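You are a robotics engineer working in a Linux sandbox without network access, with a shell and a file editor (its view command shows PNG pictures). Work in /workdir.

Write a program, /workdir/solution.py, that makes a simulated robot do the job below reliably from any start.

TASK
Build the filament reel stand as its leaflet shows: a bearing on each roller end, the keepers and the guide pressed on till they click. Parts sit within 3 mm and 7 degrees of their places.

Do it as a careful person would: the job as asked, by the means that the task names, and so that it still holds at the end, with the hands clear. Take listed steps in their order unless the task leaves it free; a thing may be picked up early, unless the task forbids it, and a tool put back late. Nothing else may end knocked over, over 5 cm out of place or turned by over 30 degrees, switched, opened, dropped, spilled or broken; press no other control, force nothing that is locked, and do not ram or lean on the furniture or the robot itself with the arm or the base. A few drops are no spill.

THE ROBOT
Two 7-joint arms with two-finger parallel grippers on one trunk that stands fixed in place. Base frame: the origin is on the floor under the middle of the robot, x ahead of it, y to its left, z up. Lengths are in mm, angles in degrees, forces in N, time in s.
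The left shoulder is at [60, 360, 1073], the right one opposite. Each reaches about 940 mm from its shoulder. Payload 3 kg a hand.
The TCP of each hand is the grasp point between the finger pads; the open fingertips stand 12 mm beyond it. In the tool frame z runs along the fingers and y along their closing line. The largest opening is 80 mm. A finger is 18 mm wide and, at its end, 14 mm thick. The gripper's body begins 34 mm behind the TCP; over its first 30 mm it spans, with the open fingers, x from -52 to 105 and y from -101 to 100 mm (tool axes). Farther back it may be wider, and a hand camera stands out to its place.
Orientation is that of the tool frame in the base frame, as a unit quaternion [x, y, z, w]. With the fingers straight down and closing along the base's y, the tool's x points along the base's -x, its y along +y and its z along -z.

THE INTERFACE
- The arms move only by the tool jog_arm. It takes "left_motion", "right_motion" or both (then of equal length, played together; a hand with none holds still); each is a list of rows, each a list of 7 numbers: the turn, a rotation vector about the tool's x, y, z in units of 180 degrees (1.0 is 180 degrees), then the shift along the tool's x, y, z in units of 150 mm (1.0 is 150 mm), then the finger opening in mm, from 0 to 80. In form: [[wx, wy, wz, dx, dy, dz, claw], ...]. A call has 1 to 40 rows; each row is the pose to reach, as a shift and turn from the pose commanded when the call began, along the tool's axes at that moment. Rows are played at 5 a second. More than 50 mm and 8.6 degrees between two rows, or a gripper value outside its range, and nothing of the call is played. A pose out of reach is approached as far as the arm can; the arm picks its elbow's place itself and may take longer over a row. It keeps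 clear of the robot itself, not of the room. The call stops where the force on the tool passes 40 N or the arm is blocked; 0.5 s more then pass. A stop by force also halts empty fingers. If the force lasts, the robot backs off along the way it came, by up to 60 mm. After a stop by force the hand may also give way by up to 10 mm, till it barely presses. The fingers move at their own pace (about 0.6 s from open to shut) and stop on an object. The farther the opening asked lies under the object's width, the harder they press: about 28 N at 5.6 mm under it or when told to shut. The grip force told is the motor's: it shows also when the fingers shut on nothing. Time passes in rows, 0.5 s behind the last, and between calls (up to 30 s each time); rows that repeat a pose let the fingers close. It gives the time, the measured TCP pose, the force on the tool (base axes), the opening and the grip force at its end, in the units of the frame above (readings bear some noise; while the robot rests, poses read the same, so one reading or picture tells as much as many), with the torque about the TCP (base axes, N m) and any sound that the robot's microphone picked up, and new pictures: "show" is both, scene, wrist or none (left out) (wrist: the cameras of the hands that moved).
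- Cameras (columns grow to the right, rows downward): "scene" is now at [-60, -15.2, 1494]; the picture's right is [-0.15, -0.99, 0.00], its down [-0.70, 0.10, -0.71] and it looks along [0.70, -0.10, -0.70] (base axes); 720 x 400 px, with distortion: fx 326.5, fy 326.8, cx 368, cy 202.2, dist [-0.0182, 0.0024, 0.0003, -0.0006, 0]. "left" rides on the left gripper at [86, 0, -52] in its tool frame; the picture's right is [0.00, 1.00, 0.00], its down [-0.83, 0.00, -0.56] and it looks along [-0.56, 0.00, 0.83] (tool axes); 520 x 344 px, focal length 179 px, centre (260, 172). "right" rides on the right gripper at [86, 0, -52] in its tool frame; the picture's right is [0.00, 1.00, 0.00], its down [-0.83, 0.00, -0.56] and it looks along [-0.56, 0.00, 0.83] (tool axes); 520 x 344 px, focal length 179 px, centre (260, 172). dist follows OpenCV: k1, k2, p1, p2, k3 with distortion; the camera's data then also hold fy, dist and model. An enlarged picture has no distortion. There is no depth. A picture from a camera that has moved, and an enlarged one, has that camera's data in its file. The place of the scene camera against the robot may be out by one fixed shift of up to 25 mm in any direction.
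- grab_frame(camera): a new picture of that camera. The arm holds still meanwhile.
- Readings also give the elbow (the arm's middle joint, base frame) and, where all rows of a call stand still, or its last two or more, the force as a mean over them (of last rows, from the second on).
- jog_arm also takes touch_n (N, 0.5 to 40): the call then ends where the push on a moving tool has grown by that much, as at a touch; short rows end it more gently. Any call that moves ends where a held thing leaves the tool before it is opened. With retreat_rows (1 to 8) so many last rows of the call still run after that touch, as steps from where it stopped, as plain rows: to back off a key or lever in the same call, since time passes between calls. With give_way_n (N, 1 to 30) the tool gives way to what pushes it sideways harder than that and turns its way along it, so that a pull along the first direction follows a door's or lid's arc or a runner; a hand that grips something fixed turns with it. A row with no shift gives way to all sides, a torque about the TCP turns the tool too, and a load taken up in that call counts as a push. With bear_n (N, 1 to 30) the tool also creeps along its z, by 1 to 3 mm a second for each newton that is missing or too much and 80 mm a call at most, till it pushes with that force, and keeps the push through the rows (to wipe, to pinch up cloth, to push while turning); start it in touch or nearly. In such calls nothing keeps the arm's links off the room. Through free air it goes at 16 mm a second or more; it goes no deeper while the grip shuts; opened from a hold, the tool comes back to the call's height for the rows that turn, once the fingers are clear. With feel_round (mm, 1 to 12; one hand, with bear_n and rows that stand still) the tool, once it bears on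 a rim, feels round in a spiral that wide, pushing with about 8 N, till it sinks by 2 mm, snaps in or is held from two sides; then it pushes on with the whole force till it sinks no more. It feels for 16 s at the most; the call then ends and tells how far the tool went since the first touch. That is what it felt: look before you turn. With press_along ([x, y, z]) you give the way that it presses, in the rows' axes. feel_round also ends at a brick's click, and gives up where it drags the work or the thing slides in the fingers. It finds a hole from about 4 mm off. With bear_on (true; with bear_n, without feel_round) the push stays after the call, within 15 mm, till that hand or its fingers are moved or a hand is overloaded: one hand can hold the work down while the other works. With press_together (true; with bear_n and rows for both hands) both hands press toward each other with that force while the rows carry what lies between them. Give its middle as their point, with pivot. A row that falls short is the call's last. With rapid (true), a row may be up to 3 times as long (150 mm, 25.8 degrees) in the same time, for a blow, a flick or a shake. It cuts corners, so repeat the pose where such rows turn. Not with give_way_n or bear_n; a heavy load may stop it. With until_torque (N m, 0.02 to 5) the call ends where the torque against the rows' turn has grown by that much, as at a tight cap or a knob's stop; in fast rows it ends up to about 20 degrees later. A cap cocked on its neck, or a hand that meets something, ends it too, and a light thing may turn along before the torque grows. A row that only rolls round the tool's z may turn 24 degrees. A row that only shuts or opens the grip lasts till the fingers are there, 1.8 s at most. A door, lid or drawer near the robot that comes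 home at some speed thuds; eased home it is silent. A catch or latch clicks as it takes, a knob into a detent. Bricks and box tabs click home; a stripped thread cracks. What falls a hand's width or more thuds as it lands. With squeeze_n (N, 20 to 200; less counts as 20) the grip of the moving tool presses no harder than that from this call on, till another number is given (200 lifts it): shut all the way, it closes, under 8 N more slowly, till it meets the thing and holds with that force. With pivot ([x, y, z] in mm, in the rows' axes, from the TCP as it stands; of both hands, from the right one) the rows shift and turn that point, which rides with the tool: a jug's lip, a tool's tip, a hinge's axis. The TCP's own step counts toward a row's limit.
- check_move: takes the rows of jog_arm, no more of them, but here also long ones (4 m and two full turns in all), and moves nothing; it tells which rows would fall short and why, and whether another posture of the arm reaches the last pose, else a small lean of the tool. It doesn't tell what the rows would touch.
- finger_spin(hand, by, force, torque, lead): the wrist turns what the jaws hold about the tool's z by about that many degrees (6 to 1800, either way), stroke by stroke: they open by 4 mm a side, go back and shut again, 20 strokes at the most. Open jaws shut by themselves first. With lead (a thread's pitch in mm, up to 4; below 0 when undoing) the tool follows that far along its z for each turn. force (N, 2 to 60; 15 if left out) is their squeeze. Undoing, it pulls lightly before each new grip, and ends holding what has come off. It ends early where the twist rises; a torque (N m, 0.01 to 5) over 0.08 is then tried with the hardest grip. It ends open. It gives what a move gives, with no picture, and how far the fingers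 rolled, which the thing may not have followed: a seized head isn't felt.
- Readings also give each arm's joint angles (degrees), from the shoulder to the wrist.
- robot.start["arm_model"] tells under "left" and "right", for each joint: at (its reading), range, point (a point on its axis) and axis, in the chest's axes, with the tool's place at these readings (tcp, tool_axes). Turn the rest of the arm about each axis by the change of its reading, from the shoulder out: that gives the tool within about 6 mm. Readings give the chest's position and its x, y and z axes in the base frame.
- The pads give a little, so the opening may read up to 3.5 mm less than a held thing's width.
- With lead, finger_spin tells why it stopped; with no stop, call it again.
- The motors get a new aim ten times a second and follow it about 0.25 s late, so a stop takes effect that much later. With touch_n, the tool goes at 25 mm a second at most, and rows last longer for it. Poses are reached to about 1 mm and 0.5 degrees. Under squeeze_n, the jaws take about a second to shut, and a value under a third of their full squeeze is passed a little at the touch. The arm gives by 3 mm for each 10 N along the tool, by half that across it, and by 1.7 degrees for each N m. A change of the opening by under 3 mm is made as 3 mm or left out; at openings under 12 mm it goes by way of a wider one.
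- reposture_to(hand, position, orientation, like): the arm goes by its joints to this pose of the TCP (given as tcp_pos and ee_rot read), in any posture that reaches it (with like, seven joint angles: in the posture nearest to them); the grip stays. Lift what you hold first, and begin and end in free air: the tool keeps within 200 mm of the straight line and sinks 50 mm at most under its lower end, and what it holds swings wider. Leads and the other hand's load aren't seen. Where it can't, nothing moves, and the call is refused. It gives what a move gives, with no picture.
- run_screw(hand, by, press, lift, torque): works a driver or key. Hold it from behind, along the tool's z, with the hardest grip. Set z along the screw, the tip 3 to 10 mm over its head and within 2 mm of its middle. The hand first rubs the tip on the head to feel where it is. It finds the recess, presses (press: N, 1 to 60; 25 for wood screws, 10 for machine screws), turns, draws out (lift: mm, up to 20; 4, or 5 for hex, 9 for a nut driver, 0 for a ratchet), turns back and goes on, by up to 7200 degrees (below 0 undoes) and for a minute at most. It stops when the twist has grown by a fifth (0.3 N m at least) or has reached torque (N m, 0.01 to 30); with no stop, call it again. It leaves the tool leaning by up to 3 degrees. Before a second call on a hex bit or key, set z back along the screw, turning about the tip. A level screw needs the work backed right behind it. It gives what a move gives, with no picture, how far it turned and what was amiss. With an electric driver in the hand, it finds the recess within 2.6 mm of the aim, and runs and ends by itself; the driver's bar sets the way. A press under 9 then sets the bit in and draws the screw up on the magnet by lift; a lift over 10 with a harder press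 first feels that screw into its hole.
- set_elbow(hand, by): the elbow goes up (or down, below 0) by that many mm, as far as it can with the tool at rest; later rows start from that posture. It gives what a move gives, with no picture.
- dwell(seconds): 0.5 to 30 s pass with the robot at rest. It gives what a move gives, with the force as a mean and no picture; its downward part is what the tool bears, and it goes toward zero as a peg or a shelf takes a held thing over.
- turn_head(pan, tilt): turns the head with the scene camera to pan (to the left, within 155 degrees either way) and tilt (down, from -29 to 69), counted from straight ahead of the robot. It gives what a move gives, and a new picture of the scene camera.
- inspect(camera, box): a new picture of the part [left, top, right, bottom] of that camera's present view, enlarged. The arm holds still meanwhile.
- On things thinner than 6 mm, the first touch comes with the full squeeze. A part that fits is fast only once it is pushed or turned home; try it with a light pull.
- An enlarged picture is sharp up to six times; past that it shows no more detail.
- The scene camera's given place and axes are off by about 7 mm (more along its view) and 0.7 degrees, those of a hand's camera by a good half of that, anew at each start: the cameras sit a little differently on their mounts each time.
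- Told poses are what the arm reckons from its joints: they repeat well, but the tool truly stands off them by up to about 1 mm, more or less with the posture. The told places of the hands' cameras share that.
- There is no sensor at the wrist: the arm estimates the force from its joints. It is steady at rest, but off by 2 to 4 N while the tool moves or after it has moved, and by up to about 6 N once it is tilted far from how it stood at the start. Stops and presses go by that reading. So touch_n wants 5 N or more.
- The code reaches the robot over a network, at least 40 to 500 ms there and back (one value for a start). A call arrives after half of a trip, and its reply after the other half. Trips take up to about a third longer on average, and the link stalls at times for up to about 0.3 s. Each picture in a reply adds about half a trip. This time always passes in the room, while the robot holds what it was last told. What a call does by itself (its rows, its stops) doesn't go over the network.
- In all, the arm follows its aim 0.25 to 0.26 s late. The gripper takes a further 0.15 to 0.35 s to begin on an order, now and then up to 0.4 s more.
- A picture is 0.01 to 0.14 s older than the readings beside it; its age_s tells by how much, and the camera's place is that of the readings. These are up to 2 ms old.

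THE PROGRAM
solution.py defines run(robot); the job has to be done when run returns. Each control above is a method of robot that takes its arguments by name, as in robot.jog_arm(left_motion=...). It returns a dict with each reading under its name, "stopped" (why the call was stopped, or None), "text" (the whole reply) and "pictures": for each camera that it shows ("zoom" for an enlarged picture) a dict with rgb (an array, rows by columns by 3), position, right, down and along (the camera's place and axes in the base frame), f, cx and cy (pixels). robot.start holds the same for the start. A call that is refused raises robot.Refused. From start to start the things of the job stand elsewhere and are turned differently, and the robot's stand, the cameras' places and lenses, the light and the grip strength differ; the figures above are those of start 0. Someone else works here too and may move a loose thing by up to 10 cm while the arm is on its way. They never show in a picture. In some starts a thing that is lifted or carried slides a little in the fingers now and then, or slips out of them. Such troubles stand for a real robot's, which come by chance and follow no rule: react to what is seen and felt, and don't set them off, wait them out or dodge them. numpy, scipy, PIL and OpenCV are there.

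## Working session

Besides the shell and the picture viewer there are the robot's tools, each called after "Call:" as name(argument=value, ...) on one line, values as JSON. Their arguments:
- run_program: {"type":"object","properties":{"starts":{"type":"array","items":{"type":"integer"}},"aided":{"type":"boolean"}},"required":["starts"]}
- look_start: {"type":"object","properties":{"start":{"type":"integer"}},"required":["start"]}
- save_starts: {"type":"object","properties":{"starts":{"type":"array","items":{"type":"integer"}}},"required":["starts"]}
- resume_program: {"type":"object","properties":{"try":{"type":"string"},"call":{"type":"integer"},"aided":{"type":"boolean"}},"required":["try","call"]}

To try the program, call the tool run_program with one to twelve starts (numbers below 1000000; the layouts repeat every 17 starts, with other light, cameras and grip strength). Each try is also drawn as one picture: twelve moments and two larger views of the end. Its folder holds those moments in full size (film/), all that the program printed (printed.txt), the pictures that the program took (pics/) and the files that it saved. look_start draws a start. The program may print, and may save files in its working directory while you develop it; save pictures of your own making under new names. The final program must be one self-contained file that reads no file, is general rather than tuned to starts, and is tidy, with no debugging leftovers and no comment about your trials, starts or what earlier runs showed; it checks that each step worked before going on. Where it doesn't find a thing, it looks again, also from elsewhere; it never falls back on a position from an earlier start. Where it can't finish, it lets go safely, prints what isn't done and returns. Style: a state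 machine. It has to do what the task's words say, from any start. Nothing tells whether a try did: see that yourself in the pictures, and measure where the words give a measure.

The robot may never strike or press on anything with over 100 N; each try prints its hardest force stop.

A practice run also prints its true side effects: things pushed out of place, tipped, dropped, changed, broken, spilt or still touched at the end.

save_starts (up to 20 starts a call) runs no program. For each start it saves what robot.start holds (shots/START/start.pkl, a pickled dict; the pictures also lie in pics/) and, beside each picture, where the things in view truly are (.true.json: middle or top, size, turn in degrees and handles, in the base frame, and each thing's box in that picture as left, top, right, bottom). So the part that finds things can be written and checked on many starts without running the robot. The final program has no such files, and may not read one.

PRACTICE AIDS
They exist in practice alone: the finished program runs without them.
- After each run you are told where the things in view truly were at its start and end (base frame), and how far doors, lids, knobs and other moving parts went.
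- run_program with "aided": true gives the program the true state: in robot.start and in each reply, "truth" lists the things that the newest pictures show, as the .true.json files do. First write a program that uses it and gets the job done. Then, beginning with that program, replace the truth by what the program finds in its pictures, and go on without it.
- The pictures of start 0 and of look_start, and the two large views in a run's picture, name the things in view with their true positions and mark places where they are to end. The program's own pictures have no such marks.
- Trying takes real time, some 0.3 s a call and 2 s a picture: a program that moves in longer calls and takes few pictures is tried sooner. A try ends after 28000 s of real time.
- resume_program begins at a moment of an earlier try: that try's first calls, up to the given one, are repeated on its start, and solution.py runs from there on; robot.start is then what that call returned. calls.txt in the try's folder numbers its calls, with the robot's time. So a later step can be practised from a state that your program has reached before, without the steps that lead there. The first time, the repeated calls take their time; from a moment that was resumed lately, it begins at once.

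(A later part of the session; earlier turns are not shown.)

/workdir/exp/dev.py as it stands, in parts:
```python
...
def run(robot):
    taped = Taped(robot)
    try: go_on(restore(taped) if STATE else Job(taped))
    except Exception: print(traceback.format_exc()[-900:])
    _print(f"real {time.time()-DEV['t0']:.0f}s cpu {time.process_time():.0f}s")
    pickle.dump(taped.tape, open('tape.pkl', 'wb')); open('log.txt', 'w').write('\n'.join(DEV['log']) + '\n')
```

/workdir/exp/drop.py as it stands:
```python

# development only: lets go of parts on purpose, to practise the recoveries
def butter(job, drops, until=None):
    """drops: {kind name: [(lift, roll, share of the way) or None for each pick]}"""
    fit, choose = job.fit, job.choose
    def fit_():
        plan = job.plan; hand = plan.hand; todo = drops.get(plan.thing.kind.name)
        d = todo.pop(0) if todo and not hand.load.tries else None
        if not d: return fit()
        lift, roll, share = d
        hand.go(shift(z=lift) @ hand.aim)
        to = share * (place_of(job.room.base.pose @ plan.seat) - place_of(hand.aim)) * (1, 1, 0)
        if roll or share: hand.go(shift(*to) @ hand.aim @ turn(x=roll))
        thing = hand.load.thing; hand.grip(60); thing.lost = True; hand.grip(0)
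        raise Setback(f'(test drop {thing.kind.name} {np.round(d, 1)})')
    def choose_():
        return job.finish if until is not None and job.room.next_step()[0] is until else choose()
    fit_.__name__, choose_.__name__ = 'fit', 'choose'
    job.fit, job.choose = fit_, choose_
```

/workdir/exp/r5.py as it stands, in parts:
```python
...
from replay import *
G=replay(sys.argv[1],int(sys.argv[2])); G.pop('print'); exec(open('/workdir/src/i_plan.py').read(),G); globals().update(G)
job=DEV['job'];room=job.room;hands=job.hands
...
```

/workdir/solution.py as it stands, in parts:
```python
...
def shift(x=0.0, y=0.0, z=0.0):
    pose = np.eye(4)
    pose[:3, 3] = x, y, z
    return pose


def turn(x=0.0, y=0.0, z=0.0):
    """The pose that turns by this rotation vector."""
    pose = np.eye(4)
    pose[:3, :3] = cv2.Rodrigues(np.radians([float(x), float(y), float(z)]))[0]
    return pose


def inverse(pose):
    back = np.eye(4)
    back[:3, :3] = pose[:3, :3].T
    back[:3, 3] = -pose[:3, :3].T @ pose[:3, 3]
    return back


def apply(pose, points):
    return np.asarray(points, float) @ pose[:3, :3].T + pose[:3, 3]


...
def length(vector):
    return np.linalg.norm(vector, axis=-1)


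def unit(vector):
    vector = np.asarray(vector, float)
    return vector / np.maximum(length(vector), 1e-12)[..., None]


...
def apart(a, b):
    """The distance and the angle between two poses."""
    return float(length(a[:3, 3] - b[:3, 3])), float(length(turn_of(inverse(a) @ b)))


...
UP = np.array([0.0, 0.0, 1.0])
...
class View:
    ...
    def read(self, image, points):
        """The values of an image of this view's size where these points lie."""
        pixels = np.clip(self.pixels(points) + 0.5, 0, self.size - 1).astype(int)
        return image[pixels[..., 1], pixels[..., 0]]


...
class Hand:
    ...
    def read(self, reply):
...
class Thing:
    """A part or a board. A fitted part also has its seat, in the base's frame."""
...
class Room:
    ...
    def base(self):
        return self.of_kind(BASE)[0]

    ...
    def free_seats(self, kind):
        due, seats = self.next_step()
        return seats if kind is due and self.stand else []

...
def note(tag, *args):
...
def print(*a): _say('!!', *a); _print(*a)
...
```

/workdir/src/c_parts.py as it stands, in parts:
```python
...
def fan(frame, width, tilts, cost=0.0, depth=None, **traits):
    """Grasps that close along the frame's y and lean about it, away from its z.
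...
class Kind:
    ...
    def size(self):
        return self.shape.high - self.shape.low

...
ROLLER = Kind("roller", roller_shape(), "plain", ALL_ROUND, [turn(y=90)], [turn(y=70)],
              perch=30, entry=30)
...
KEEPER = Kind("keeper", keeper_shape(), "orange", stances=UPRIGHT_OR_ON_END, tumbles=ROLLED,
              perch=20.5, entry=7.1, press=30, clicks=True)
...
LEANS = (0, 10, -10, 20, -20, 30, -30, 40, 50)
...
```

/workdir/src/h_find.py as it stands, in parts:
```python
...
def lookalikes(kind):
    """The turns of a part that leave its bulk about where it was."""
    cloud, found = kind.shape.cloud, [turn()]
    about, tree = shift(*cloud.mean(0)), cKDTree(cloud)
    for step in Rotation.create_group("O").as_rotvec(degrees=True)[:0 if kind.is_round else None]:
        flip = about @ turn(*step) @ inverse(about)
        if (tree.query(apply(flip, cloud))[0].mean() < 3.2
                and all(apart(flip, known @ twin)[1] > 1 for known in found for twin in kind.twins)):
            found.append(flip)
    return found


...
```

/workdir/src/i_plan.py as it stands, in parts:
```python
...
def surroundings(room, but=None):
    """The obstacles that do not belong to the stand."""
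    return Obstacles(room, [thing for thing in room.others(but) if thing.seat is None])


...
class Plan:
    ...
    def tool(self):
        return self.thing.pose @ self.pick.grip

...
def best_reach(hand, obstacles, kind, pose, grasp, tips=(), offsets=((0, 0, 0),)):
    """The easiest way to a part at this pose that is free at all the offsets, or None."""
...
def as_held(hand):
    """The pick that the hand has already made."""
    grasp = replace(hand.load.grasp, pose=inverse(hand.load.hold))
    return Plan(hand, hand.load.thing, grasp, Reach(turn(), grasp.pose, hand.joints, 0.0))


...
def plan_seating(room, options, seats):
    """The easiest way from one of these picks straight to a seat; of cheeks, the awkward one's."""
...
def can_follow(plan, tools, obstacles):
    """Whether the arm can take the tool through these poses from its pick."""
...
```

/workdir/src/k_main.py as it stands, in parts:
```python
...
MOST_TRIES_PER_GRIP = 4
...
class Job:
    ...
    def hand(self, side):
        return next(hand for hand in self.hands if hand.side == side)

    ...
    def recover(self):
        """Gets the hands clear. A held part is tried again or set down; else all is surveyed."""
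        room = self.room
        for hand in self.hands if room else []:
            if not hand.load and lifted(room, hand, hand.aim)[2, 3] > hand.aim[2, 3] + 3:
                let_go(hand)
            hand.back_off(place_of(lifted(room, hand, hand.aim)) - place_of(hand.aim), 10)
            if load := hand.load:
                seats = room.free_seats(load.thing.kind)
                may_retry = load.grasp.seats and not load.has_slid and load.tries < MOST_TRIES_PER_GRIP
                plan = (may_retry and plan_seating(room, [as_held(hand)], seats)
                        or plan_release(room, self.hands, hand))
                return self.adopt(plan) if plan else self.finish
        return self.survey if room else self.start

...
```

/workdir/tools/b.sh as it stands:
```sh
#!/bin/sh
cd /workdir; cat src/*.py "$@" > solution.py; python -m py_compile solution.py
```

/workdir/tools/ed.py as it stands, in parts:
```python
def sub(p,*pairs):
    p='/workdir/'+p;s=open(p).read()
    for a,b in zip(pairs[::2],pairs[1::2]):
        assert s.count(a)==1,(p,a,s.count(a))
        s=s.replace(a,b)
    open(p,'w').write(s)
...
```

```bash
cd /workdir; cat > tools/final.py <<'E'
import glob,ast
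text=''.join(open(f).read() for f in sorted(glob.glob('/workdir/src/*.py')))
drop=set()
for n in ast.walk(ast.parse(text)):
    if isinstance(n,ast.Expr) and isinstance(n.value,ast.Call) and getattr(n.value.func,'id','')=='note':
        drop|=set(range(n.lineno,n.end_lineno+1))
lines=[l for i,l in enumerate(text.splitlines(),1) if i not in drop]
out='\n'.join(lines)+'\n'
compile(out,'solution.py','exec'); assert 'note(' not in out
open('/workdir/solution.py','w').write(out)
for i,l in enumerate(lines,1):
    if len(l)>100: print(i,len(l),l)
print(len(lines),'lines')
E
python tools/final.py; python -m pyflakes solution.py; python -m pycodestyle --max-line-length=100 solution.py | head
```

```text
487 101     ROLLER.grasps += fan(turn(y=-90) @ shift(along, 0, above), 28, LEANS, abs(along) / 9 + above - 3)
682 101         """For many poses at once, how far the outline lies from edges: 0 on them, 1 beyond reach."""
1229 101                 and all(apart(flip, known @ twin)[1] > 1 for known in found for twin in kind.twins)):
1328 107     if length(apply(flat, thing.kind.shape.cloud) - thing.cloud).max() < 1.2 + thing.kind.size.max() / 150:
1356 101         leads[1:1] = [Thing(kind, seat).cloud for seat in seats if length((seat - last)[:2, 3]) < 60]
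1606 102             pick = best_reach(hand, obstacles, kind, thing.pose, grasp, grasp.tips, (0 * UP, 20 * UP))
1739 104                 pick.grip, pick.cost = inverse(thing.pose) @ top @ pick.grip, pick.cost + 3 * abs(along)
1846 105     is_free = can_follow(replace(plan, pick=plan.place), [aside @ swung], surroundings(room, plan.thing))
2024 103     aside = unit(tool[:3, 1] * (1, 1, 0)) * np.sign(tool[:2, 1] @ (room.base.middle - goal.middle)[:2])
2367 103                 may_retry = load.grasp.seats and not load.has_slid and load.tries < MOST_TRIES_PER_GRIP
2393 lines
python3.13: No module named pyflakes
python3.13: No module named pycodestyle
```

```bash
cd /workdir; python - <<'E'
import sys; sys.path.insert(0,'tools')
from ed import *
sub('src/c_parts.py','''    ROLLER.grasps += fan(turn(y=-90) @ shift(along, 0, above), 28, LEANS, abs(along) / 9 + above - 3)
''','''    ROLLER.grasps += fan(turn(y=-90) @ shift(along, 0, above), 28, LEANS,
                         abs(along) / 9 + above - 3)
''')
sub('src/d_view.py','''"""For many poses at once, how far the outline lies from edges: 0 on them, 1 beyond reach."""''','''"""For each pose, how far the outline lies from edges: 0 on them, 1 beyond reach."""''')
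sub('src/h_find.py','''        if (tree.query(apply(flip, cloud))[0].mean() < 3.2
                and all(apart(flip, known @ twin)[1] > 1 for known in found for twin in kind.twins)):
''','''        is_new = all(apart(flip, known @ twin)[1] > 1 for known in found for twin in kind.twins)
        if is_new and tree.query(apply(flip, cloud))[0].mean() < 3.2:
''',
'''    if length(apply(flat, thing.kind.shape.cloud) - thing.cloud).max() < 1.2 + thing.kind.size.max() / 150:
''','''    if length(Thing(thing.kind, flat).cloud - thing.cloud).max() < 1.2 + max(thing.kind.size) / 150:
''',
'''        leads[1:1] = [Thing(kind, seat).cloud for seat in seats if length((seat - last)[:2, 3]) < 60]
''','''        leads[1:1] = [Thing(kind, seat).cloud for seat in seats
                      if length((seat - last)[:2, 3]) < 60]
''')
sub('src/i_plan.py','''            pick = best_reach(hand, obstacles, kind, thing.pose, grasp, grasp.tips, (0 * UP, 20 * UP))
''','''            pick = best_reach(hand, obstacles, kind, thing.pose, grasp, grasp.tips,
                              offsets=(0 * UP, 20 * UP))
''',
'''                pick.grip, pick.cost = inverse(thing.pose) @ top @ pick.grip, pick.cost + 3 * abs(along)
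''','''                pick.grip = inverse(thing.pose) @ top @ pick.grip
                pick.cost += 3 * abs(along)
''',
'''    is_free = can_follow(replace(plan, pick=plan.place), [aside @ swung], surroundings(room, plan.thing))
''','''    is_free = can_follow(replace(plan, pick=plan.place), [aside @ swung],
                         surroundings(room, plan.thing))
''')
sub('src/j_work.py','''    aside = unit(tool[:3, 1] * (1, 1, 0)) * np.sign(tool[:2, 1] @ (room.base.middle - goal.middle)[:2])
''','''    aside = unit(tool[:3, 1] * (1, 1, 0))
    aside *= np.sign(aside @ (room.base.middle - goal.middle))
''')
sub('src/k_main.py','''            if load := hand.load:
                seats = room.free_seats(load.thing.kind)
                may_retry = load.grasp.seats and not load.has_slid and load.tries < MOST_TRIES_PER_GRIP
                plan = (may_retry and plan_seating(room, [as_held(hand)], seats)
''','''            if load := hand.load:
                seats = room.free_seats(load.thing.kind)
                is_spent = load.has_slid or load.tries >= MOST_TRIES_PER_GRIP
                may_retry = load.grasp.seats and not is_spent
                plan = (may_retry and plan_seating(room, [as_held(hand)], seats)
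''')
E
python tools/final.py; cp solution.py exp/final_v1.py
```

```text
2400 lines
```

Call:
run_program(starts=[142,143,144,145,146,147,148,149,150,151])

```text
start 142: the program ran to its end; ended at 604 s after 405 calls; force stops 0; side effects: none; picture: runs/048_start142/film.png
truly, at the start (base frame, mm): reel stand base middle [656.0, -101.0, 751.0], turned 168.0 degrees; side cheek middle [826.0, -116.0, 764.0], turned -78.0 degrees; side cheek middle [639.0, -262.0, 764.0], turned 0.0 degrees; reel roller middle [733.0, 180.0, 770.0], turned -64.0 degrees; black-sealed bearing middle [584.0, 103.0, 761.0], turned -64.0 degrees; black-sealed bearing middle [613.0, 45.0, 761.0], turned -64.0 degrees; reel roller middle [764.0, 117.0, 770.0], turned -64.0 degrees; black-sealed bearing middle [634.0, 127.0, 761.0], turned -64.0 degrees; black-sealed bearing middle [662.0, 70.0, 761.0], turned -64.0 degrees; guide post middle [696.0, -455.0, 767.0], turned -97.0 degrees; bearing keeper middle [772.0, -329.0, 761.0], turned -14.0 degrees; bearing keeper middle [760.0, -376.0, 761.0], turned -14.0 degrees; filament guide middle [805.0, -234.0, 754.0], turned -14.0 degrees; roller parts board middle [693.0, 121.0, 752.0], turned -64.0 degrees; keeper board middle [766.0, -354.0, 750.0], turned -104.0 degrees
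truly, at the end (base frame, mm): reel stand base middle [660.0, -78.0, 751.0], turned 180.0 degrees; side cheek middle [677.0, -30.0, 771.0], turned 0.0 degrees; side cheek middle [677.0, -126.0, 772.0], turned 180.0 degrees; reel roller middle [732.0, -79.0, 774.0], turned 0.0 degrees; black-sealed bearing middle [732.0, -28.0, 774.0], turned 0.0 degrees; black-sealed bearing middle [622.0, -28.0, 773.0], turned 0.0 degrees; reel roller middle [622.0, -79.0, 774.0], turned -180.0 degrees; black-sealed bearing middle [622.0, -129.0, 773.0], turned 178.0 degrees; black-sealed bearing middle [732.0, -129.0, 773.0], turned 180.0 degrees; guide post middle [571.0, -78.0, 775.0], turned 180.0 degrees; bearing keeper middle [677.0, -128.0, 789.0], turned -180.0 degrees; bearing keeper middle [677.0, -29.0, 789.0], turned 0.0 degrees; filament guide middle [571.0, -78.0, 808.0], turned 180.0 degrees
The stand is built.

start 143: the program ran to its end; ended at 662 s after 398 calls; force stops 0; side effects: none; picture: runs/048_start143/film.png
truly, at the start (base frame, mm): reel stand base middle [677.0, -79.0, 751.0], turned -50.0 degrees; side cheek middle [859.0, -158.0, 764.0], turned -79.0 degrees; side cheek middle [725.0, -272.0, 764.0], turned -5.0 degrees; reel roller middle [755.0, 178.0, 770.0], turned -97.0 degrees; black-sealed bearing middle [588.0, 195.0, 761.0], turned -97.0 degrees; black-sealed bearing middle [581.0, 131.0, 761.0], turned -97.0 degrees; reel roller middle [746.0, 108.0, 770.0], turned -97.0 degrees; black-sealed bearing middle [643.0, 188.0, 761.0], turned -97.0 degrees; black-sealed bearing middle [635.0, 125.0, 761.0], turned -97.0 degrees; guide post middle [874.0, -391.0, 767.0], turned -108.0 degrees; bearing keeper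 middle [677.0, -326.0, 761.0], turned -5.0 degrees; bearing keeper middle [673.0, -374.0, 761.0], turned -5.0 degrees; filament guide middle [783.0, -492.0, 754.0], turned 72.0 degrees; roller parts board middle [689.0, 150.0, 752.0], turned -97.0 degrees; keeper board middle [675.0, -352.0, 750.0], turned -95.0 degrees
truly, at the end (base frame, mm): reel stand base middle [650.0, -96.0, 751.0], turned 0.0 degrees; side cheek middle [634.0, -47.0, 771.0], turned 0.0 degrees; side cheek middle [633.0, -144.0, 772.0], turned 180.0 degrees; reel roller middle [688.0, -97.0, 774.0], turned 0.0 degrees; black-sealed bearing middle [579.0, -45.0, 773.0], turned -1.0 degrees; black-sealed bearing middle [688.0, -147.0, 773.0], turned -1.0 degrees; reel roller middle [579.0, -96.0, 774.0], turned 0.0 degrees; black-sealed bearing middle [689.0, -45.0, 773.0], turned 180.0 degrees; black-sealed bearing middle [578.0, -146.0, 773.0], turned -180.0 degrees; guide post middle [740.0, -96.0, 775.0], turned 180.0 degrees; bearing keeper middle [633.0, -146.0, 789.0], turned 180.0 degrees; bearing keeper middle [634.0, -46.0, 789.0], turned 0.0 degrees; filament guide middle [740.0, -96.0, 808.0], turned 180.0 degrees
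The stand is built.

start 144: the program ran to its end; ended at 623 s after 376 calls; force stops 0; side effects: none; picture: runs/048_start144/film.png
truly, at the start (base frame, mm): reel stand base middle [660.0, -119.0, 751.0], turned -169.0 degrees; side cheek middle [829.0, -80.0, 764.0], turned -69.0 degrees; side cheek middle [724.0, -261.0, 764.0], turned -18.0 degrees; reel roller middle [747.0, 179.0, 770.0], turned -91.0 degrees; black-sealed bearing middle [580.0, 179.0, 761.0], turned -91.0 degrees; black-sealed bearing middle [579.0, 115.0, 761.0], turned -91.0 degrees; reel roller middle [746.0, 109.0, 770.0], turned -91.0 degrees; black-sealed bearing middle [635.0, 178.0, 761.0], turned -91.0 degrees; black-sealed bearing middle [634.0, 114.0, 761.0], turned -91.0 degrees; guide post middle [862.0, -247.0, 767.0], turned -151.0 degrees; bearing keeper middle [767.0, -352.0, 761.0], turned 2.0 degrees; bearing keeper middle [768.0, -400.0, 761.0], turned 2.0 degrees; filament guide middle [836.0, -292.0, 754.0], turned -153.0 degrees; keeper board middle [767.0, -378.0, 750.0], turned -88.0 degrees; roller parts board middle [685.0, 145.0, 752.0], turned -91.0 degrees
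truly, at the end (base frame, mm): reel stand base middle [662.0, -117.0, 751.0], turned -170.0 degrees; side cheek middle [670.0, -67.0, 771.0], turned 10.0 degrees; side cheek middle [687.0, -162.0, 772.0], turned -170.0 degrees; reel roller middle [733.0, -106.0, 774.0], turned -170.0 degrees; black-sealed bearing middle [616.0, -75.0, 774.0], turned -169.0 degrees; black-sealed bearing middle [742.0, -155.0, 773.0], turned -168.0 degrees; reel roller middle [625.0, -125.0, 774.0], turned -170.0 degrees; black-sealed bearing middle [724.0, -55.0, 773.0], turned 10.0 degrees; black-sealed bearing middle [633.0, -175.0, 774.0], turned -169.0 degrees; guide post middle [574.0, -133.0, 775.0], turned -170.0 degrees; bearing keeper middle [687.0, -164.0, 789.0], turned -170.0 degrees; bearing keeper middle [670.0, -66.0, 789.0], turned 10.0 degrees; filament guide middle [574.0, -133.0, 808.0], turned -170.0 degrees
The stand is built.

start 145: the program ran to its end; ended at 990 s after 532 calls; force stops 0; side effects: none; picture: runs/048_start145/film.png
truly, at the start (base frame, mm): reel stand base middle [649.0, -91.0, 751.0], turned -89.0 degrees; side cheek middle [750.0, -59.0, 764.0], turned -86.0 degrees; side cheek middle [738.0, -256.0, 764.0], turned -6.0 degrees; reel roller middle [812.0, 161.0, 770.0], turned -91.0 degrees; black-sealed bearing middle [645.0, 160.0, 761.0], turned -91.0 degrees; black-sealed bearing middle [644.0, 96.0, 761.0], turned -91.0 degrees; reel roller middle [811.0, 91.0, 770.0], turned -91.0 degrees; black-sealed bearing middle [700.0, 159.0, 761.0], turned -91.0 degrees; black-sealed bearing middle [699.0, 95.0, 761.0], turned -91.0 degrees; guide post middle [554.0, -118.0, 767.0], turned -154.0 degrees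; bearing keeper middle [665.0, -325.0, 761.0], turned 7.0 degrees; bearing keeper middle [671.0, -372.0, 761.0], turned 7.0 degrees; filament guide middle [797.0, -196.0, 754.0], turned -74.0 degrees; roller parts board middle [749.0, 127.0, 752.0], turned -91.0 degrees; keeper board middle [668.0, -350.0, 750.0], turned -83.0 degrees; sun gear middle [827.0, 408.0, 780.0], turned -90.0 degrees
truly, at the end (base frame, mm): reel stand base middle [683.0, -77.0, 751.0], turned -179.0 degrees; side cheek middle [702.0, -125.0, 771.0], turned -179.0 degrees; side cheek middle [699.0, -29.0, 771.0], turned 1.0 degrees; reel roller middle [645.0, -80.0, 774.0], turned 1.0 degrees; black-sealed bearing middle [757.0, -127.0, 774.0], turned -179.0 degrees; black-sealed bearing middle [754.0, -25.0, 773.0], turned 1.0 degrees; reel roller middle [755.0, -77.0, 774.0], turned -179.0 degrees; black-sealed bearing middle [644.0, -28.0, 773.0], turned -179.0 degrees; black-sealed bearing middle [647.0, -129.0, 773.0], turned -179.0 degrees; guide post middle [594.0, -79.0, 775.0], turned 1.0 degrees; bearing keeper middle [702.0, -127.0, 789.0], turned -179.0 degrees; bearing keeper middle [699.0, -27.0, 789.0], turned 1.0 degrees; filament guide middle [594.0, -79.0, 808.0], turned 2.0 degrees
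Setback: the bearing is not where it seemed to be
Setback: the bearing is not where it seemed to be
Setback: the bearing is not where it seemed to be
Setback: the bearing is not where it seemed to be
Setback: the bearing is not where it seemed to be
The stand is built.

start 146: the program ran to its end; ended at 807 s after 463 calls; force stops 0; side effects: none; picture: runs/048_start146/film.png
truly, at the start (base frame, mm): reel stand base middle [679.0, -118.0, 751.0], turned 27.0 degrees; side cheek middle [841.0, -89.0, 764.0], turned -96.0 degrees; side cheek middle [704.0, -260.0, 764.0], turned -7.0 degrees; reel roller middle [765.0, 190.0, 770.0], turned -86.0 degrees; black-sealed bearing middle [599.0, 175.0, 761.0], turned -86.0 degrees; black-sealed bearing middle [603.0, 111.0, 761.0], turned -86.0 degrees; reel roller middle [770.0, 121.0, 770.0], turned -86.0 degrees; black-sealed bearing middle [654.0, 179.0, 761.0], turned -86.0 degrees; black-sealed bearing middle [658.0, 115.0, 761.0], turned -86.0 degrees; guide post middle [798.0, -323.0, 767.0], turned -151.0 degrees; bearing keeper middle [678.0, -317.0, 761.0], turned 6.0 degrees; bearing keeper middle [683.0, -365.0, 761.0], turned 6.0 degrees; filament guide middle [858.0, -239.0, 754.0], turned 143.0 degrees; keeper board middle [681.0, -343.0, 750.0], turned -84.0 degrees; roller parts board middle [706.0, 151.0, 752.0], turned -86.0 degrees; sun gear middle [827.0, 408.0, 780.0], turned -90.0 degrees
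truly, at the end (base frame, mm): reel stand base middle [679.0, -118.0, 751.0], turned 28.0 degrees; side cheek middle [642.0, -83.0, 772.0], turned 28.0 degrees; side cheek middle [686.0, -168.0, 771.0], turned -152.0 degrees; reel roller middle [712.0, -99.0, 774.0], turned -152.0 degrees; black-sealed bearing middle [592.0, -106.0, 773.0], turned 25.0 degrees; black-sealed bearing middle [736.0, -145.0, 774.0], turned -152.0 degrees; reel roller middle [615.0, -150.0, 774.0], turned -152.0 degrees; black-sealed bearing middle [993.0, -195.0, 751.0], turned -47.0 degrees; black-sealed bearing middle [747.0, 81.0, 750.0], turned -58.0 degrees; guide post middle [798.0, -323.0, 767.0], turned -151.0 degrees; bearing keeper middle [678.0, -317.0, 761.0], turned 6.0 degrees; bearing keeper middle [683.0, -365.0, 761.0], turned 6.0 degrees; filament guide middle [858.0, -239.0, 754.0], turned 143.0 degrees
Setback: the bearing left the left hand
Setback: the bearing left the right hand
Setback: no bearing is found that can be fitted
Setback: no bearing is found that can be fitted
Setback: no bearing is found that can be fitted
Not done, still to be fitted: 2 x bearing, 2 x keeper, 1 x post, 1 x guide

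start 147: the program ran to its end; ended at 599 s after 394 calls; force stops 0; side effects: none; picture: runs/048_start147/film.png
truly, at the start (base frame, mm): reel stand base middle [694.0, -91.0, 751.0], turned 2.0 degrees; side cheek middle [848.0, -116.0, 764.0], turned -85.0 degrees; side cheek middle [641.0, -216.0, 764.0], turned -11.0 degrees; reel roller middle [819.0, 183.0, 770.0], turned -95.0 degrees; black-sealed bearing middle [653.0, 195.0, 761.0], turned -95.0 degrees; black-sealed bearing middle [647.0, 131.0, 761.0], turned -95.0 degrees; reel roller middle [813.0, 113.0, 770.0], turned -95.0 degrees; black-sealed bearing middle [707.0, 190.0, 761.0], turned -95.0 degrees; black-sealed bearing middle [702.0, 126.0, 761.0], turned -95.0 degrees; guide post middle [555.0, -348.0, 767.0], turned -77.0 degrees; bearing keeper middle [739.0, -315.0, 761.0], turned -6.0 degrees; bearing keeper middle [734.0, -363.0, 761.0], turned -6.0 degrees; filament guide middle [769.0, -183.0, 754.0], turned 86.0 degrees; keeper board middle [737.0, -341.0, 750.0], turned -96.0 degrees; roller parts board middle [754.0, 154.0, 752.0], turned -95.0 degrees
truly, at the end (base frame, mm): reel stand base middle [674.0, -77.0, 751.0], turned 0.0 degrees; side cheek middle [657.0, -29.0, 771.0], turned 0.0 degrees; side cheek middle [657.0, -125.0, 771.0], turned -180.0 degrees; reel roller middle [712.0, -78.0, 774.0], turned -180.0 degrees; black-sealed bearing middle [712.0, -26.0, 773.0], turned -180.0 degrees; black-sealed bearing middle [712.0, -128.0, 773.0], turned -180.0 degrees; reel roller middle [602.0, -79.0, 774.0], turned 0.0 degrees; black-sealed bearing middle [602.0, -28.0, 773.0], turned -180.0 degrees; black-sealed bearing middle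 [602.0, -129.0, 773.0], turned -180.0 degrees; guide post middle [763.0, -77.0, 775.0], turned 0.0 degrees; bearing keeper middle [657.0, -127.0, 789.0], turned -180.0 degrees; bearing keeper middle [657.0, -28.0, 789.0], turned 0.0 degrees; filament guide middle [763.0, -77.0, 808.0], turned -180.0 degrees
The stand is built.

start 148: the program ran to its end; ended at 517 s after 326 calls; force stops 0; side effects: none; picture: runs/048_start148/film.png
truly, at the start (base frame, mm): reel stand base middle [720.0, -125.0, 751.0], turned -84.0 degrees; side cheek middle [829.0, -61.0, 764.0], turned -101.0 degrees; side cheek middle [628.0, -283.0, 764.0], turned -6.0 degrees; reel roller middle [768.0, 182.0, 770.0], turned -86.0 degrees; black-sealed bearing middle [602.0, 166.0, 761.0], turned -86.0 degrees; black-sealed bearing middle [607.0, 102.0, 761.0], turned -86.0 degrees; reel roller middle [774.0, 112.0, 770.0], turned -86.0 degrees; black-sealed bearing middle [657.0, 170.0, 761.0], turned -86.0 degrees; black-sealed bearing middle [662.0, 107.0, 761.0], turned -86.0 degrees; guide post middle [609.0, -190.0, 767.0], turned -127.0 degrees; bearing keeper middle [677.0, -344.0, 761.0], turned -10.0 degrees; bearing keeper middle [669.0, -391.0, 761.0], turned -10.0 degrees; filament guide middle [801.0, -295.0, 754.0], turned 133.0 degrees; keeper board middle [673.0, -369.0, 750.0], turned -100.0 degrees; roller parts board middle [709.0, 142.0, 752.0], turned -86.0 degrees
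truly, at the end (base frame, mm): reel stand base middle [638.0, -96.0, 751.0], turned 180.0 degrees; side cheek middle [654.0, -145.0, 771.0], turned 180.0 degrees; side cheek middle [656.0, -48.0, 771.0], turned 0.0 degrees; reel roller middle [600.0, -96.0, 774.0], turned 179.0 degrees; black-sealed bearing middle [600.0, -147.0, 773.0], turned 179.0 degrees; black-sealed bearing middle [710.0, -46.0, 773.0], turned -1.0 degrees; reel roller middle [710.0, -96.0, 774.0], turned -1.0 degrees; black-sealed bearing middle [601.0, -45.0, 774.0], turned 179.0 degrees; black-sealed bearing middle [876.0, -7.0, 743.0], turned -78.0 degrees; guide post middle [609.0, -190.0, 767.0], turned -127.0 degrees; bearing keeper middle [677.0, -344.0, 761.0], turned -10.0 degrees; bearing keeper middle [669.0, -391.0, 761.0], turned -10.0 degrees; filament guide middle [801.0, -295.0, 754.0], turned 133.0 degrees
Setback: the bearing left the right hand
Setback: no bearing is found that can be fitted
Setback: no bearing is found that can be fitted
Setback: no bearing is found that can be fitted
Not done, still to be fitted: 1 x bearing, 2 x keeper, 1 x post, 1 x guide

start 149: the program ran to its end; ended at 833 s after 453 calls; force stops 0; side effects: none; picture: runs/048_start149/film.png
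truly, at the start (base frame, mm): reel stand base middle [690.0, -86.0, 751.0], turned 166.0 degrees; side cheek middle [860.0, -68.0, 764.0], turned -90.0 degrees; side cheek middle [739.0, -229.0, 764.0], turned -16.0 degrees; reel roller middle [777.0, 186.0, 770.0], turned -79.0 degrees; black-sealed bearing middle [614.0, 151.0, 761.0], turned -79.0 degrees; black-sealed bearing middle [626.0, 88.0, 761.0], turned -79.0 degrees; reel roller middle [791.0, 117.0, 770.0], turned -79.0 degrees; black-sealed bearing middle [668.0, 161.0, 761.0], turned -79.0 degrees; black-sealed bearing middle [680.0, 99.0, 761.0], turned -79.0 degrees; guide post middle [623.0, -226.0, 767.0], turned 170.0 degrees; bearing keeper middle [666.0, -356.0, 761.0], turned -26.0 degrees; bearing keeper middle [645.0, -399.0, 761.0], turned -26.0 degrees; filament guide middle [884.0, -361.0, 754.0], turned -144.0 degrees; keeper board middle [655.0, -379.0, 750.0], turned -116.0 degrees; roller parts board middle [723.0, 139.0, 752.0], turned -79.0 degrees
truly, at the end (base frame, mm): reel stand base middle [660.0, -64.0, 751.0], turned -166.0 degrees; side cheek middle [665.0, -14.0, 771.0], turned 14.0 degrees; side cheek middle [688.0, -107.0, 772.0], turned -166.0 degrees; reel roller middle [730.0, -48.0, 774.0], turned -166.0 degrees; black-sealed bearing middle [611.0, -25.0, 773.0], turned -166.0 degrees; black-sealed bearing middle [636.0, -123.0, 773.0], turned -166.0 degrees; reel roller middle [623.0, -75.0, 774.0], turned -166.0 degrees; black-sealed bearing middle [718.0, 1.0, 773.0], turned -166.0 degrees; black-sealed bearing middle [742.0, -96.0, 773.0], turned -165.0 degrees; guide post middle [574.0, -86.0, 775.0], turned 14.0 degrees; bearing keeper middle [689.0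, -109.0, 789.0], turned -166.0 degrees; bearing keeper middle [664.0, -12.0, 789.0], turned 14.0 degrees; filament guide middle [574.0, -86.0, 808.0], turned 14.0 degrees
Setback: the bearing is not where it seemed to be
The stand is built.

start 150: the program ran to its end; ended at 603 s after 416 calls; force stops 0; side effects: none; picture: runs/048_start150/film.png
truly, at the start (base frame, mm): reel stand base middle [680.0, -112.0, 751.0], turned 107.0 degrees; side cheek middle [832.0, -81.0, 764.0], turned -85.0 degrees; side cheek middle [695.0, -263.0, 764.0], turned 0.0 degrees; reel roller middle [790.0, 181.0, 770.0], turned -98.0 degrees; black-sealed bearing middle [624.0, 202.0, 761.0], turned -98.0 degrees; black-sealed bearing middle [615.0, 139.0, 761.0], turned -98.0 degrees; reel roller middle [780.0, 112.0, 770.0], turned -98.0 degrees; black-sealed bearing middle [679.0, 194.0, 761.0], turned -98.0 degrees; black-sealed bearing middle [670.0, 131.0, 761.0], turned -98.0 degrees; guide post middle [902.0, -99.0, 767.0], turned 133.0 degrees; bearing keeper middle [814.0, -362.0, 761.0], turned -32.0 degrees; bearing keeper middle [789.0, -403.0, 761.0], turned -32.0 degrees; filament guide middle [804.0, -246.0, 754.0], turned -119.0 degrees; roller parts board middle [724.0, 155.0, 752.0], turned -98.0 degrees; sun gear middle [827.0, 408.0, 780.0], turned -90.0 degrees; red-sealed bearing middle [827.0, 474.0, 761.0], turned -90.0 degrees
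truly, at the end (base frame, mm): reel stand base middle [658.0, -134.0, 751.0], turned 179.0 degrees; side cheek middle [676.0, -86.0, 772.0], turned -1.0 degrees; side cheek middle [674.0, -182.0, 771.0], turned 179.0 degrees; reel roller middle [730.0, -134.0, 774.0], turned -1.0 degrees; black-sealed bearing middle [731.0, -84.0, 773.0], turned -3.0 degrees; black-sealed bearing middle [619.0, -183.0, 773.0], turned 179.0 degrees; reel roller middle [620.0, -132.0, 774.0], turned -1.0 degrees; black-sealed bearing middle [621.0, -82.0, 773.0], turned -2.0 degrees; black-sealed bearing middle [729.0, -185.0, 773.0], turned 179.0 degrees; guide post middle [569.0, -132.0, 775.0], turned 89.0 degrees; bearing keeper middle [676.0, -84.0, 789.0], turned -1.0 degrees; bearing keeper middle [674.0, -183.0, 789.0], turned 179.0 degrees; filament guide middle [569.0, -132.0, 808.0], turned 179.0 degrees
Setback: the bearing is not where it seemed to be
The stand is built.

start 151: the program ran to its end; ended at 728 s after 408 calls; force stops 0; side effects: none; picture: runs/048_start151/film.png
truly, at the start (base frame, mm): reel stand base middle [686.0, -123.0, 751.0], turned 175.0 degrees; side cheek middle [860.0, -26.0, 764.0], turned -103.0 degrees; side cheek middle [709.0, -308.0, 764.0], turned 14.0 degrees; reel roller middle [738.0, 161.0, 770.0], turned -86.0 degrees; black-sealed bearing middle [571.0, 145.0, 761.0], turned -86.0 degrees; black-sealed bearing middle [576.0, 81.0, 761.0], turned -86.0 degrees; reel roller middle [743.0, 91.0, 770.0], turned -86.0 degrees; black-sealed bearing middle [626.0, 149.0, 761.0], turned -86.0 degrees; black-sealed bearing middle [631.0, 85.0, 761.0], turned -86.0 degrees; guide post middle [844.0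, -221.0, 767.0], turned -86.0 degrees; bearing keeper middle [733.0, -381.0, 761.0], turned -8.0 degrees; bearing keeper middle [726.0, -429.0, 761.0], turned -8.0 degrees; filament guide middle [908.0, -335.0, 754.0], turned -82.0 degrees; roller parts board middle [679.0, 121.0, 752.0], turned -86.0 degrees; keeper board middle [730.0, -407.0, 750.0], turned -98.0 degrees
truly, at the end (base frame, mm): reel stand base middle [681.0, -151.0, 751.0], turned 179.0 degrees; side cheek middle [699.0, -103.0, 771.0], turned -1.0 degrees; side cheek middle [697.0, -199.0, 771.0], turned 179.0 degrees; reel roller middle [753.0, -153.0, 774.0], turned -1.0 degrees; black-sealed bearing middle [754.0, -102.0, 773.0], turned -1.0 degrees; black-sealed bearing middle [642.0, -201.0, 773.0], turned 179.0 degrees; reel roller middle [643.0, -151.0, 774.0], turned 179.0 degrees; black-sealed bearing middle [644.0, -100.0, 773.0], turned -1.0 degrees; black-sealed bearing middle [752.0, -203.0, 773.0], turned 179.0 degrees; guide post middle [592.0, -149.0, 775.0], turned -91.0 degrees; bearing keeper middle [697.0, -201.0, 789.0], turned 179.0 degrees; bearing keeper middle [699.0, -101.0, 789.0], turned -1.0 degrees; filament guide middle [592.0, -149.0, 808.0], turned 179.0 degrees
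The stand is built.
```

```bash
cd /workdir; ls runs/048_start146 runs/048_start148; ls runs/048_start146/pics | wc -l; head -5 runs/048_start146/calls.txt; grep -n -i "left the\|thud\|stopped" runs/048_start146/calls.txt | head -20
```

```text
runs/048_start146:
calls.txt
film
film.png
pics
printed.txt
solution.py

runs/048_start148:
calls.txt
film
film.png
pics
printed.txt
solution.py
322
1 2.3 s reposture_to
2 2.6 s inspect
3 3.2 s inspect
4 5.5 s reposture_to
5 5.8 s inspect
```

View /workdir/runs/048_start146/film.png

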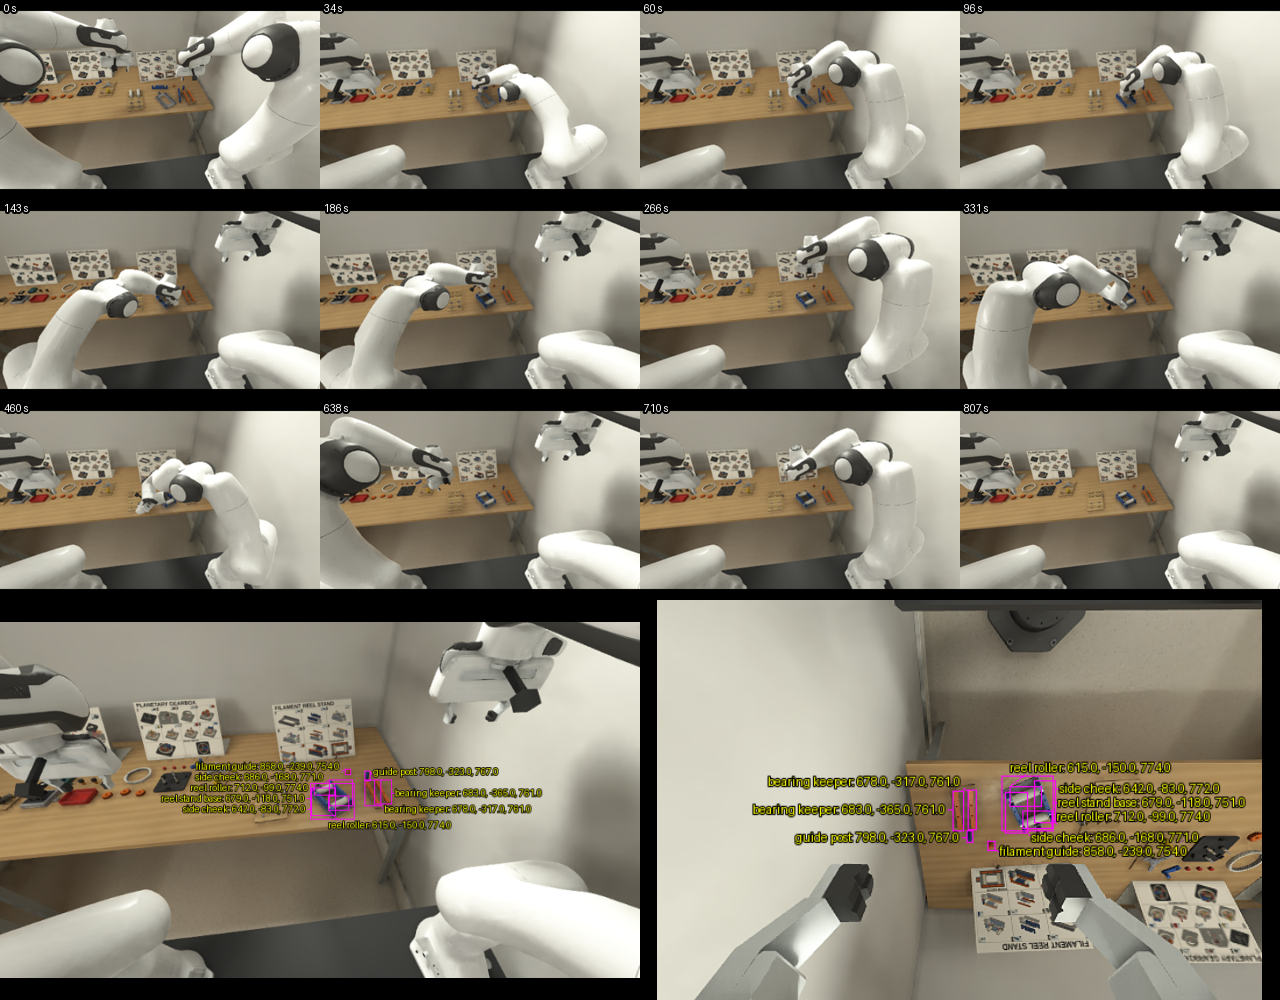

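View /workdir/runs/048_start148/film.png

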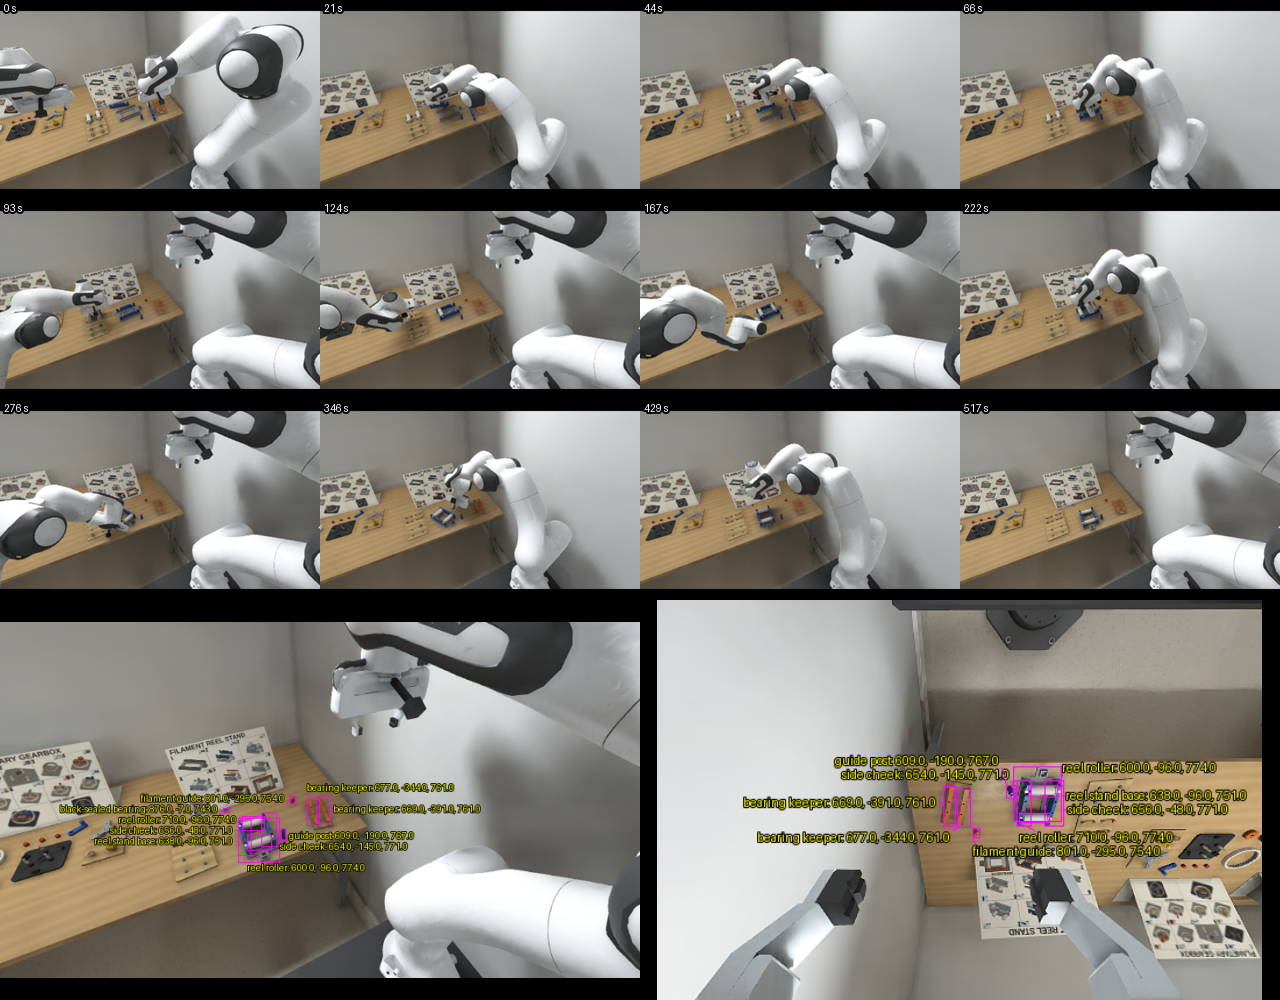

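```bash
cd /workdir; cat > exp/t4.py <<'E'

def go_on(job):
    butter(job, {}, KEEPER)
    job.run()
E
tools/b.sh exp/dev.py exp/drop.py exp/t4.py
```

```text
(no output)
```

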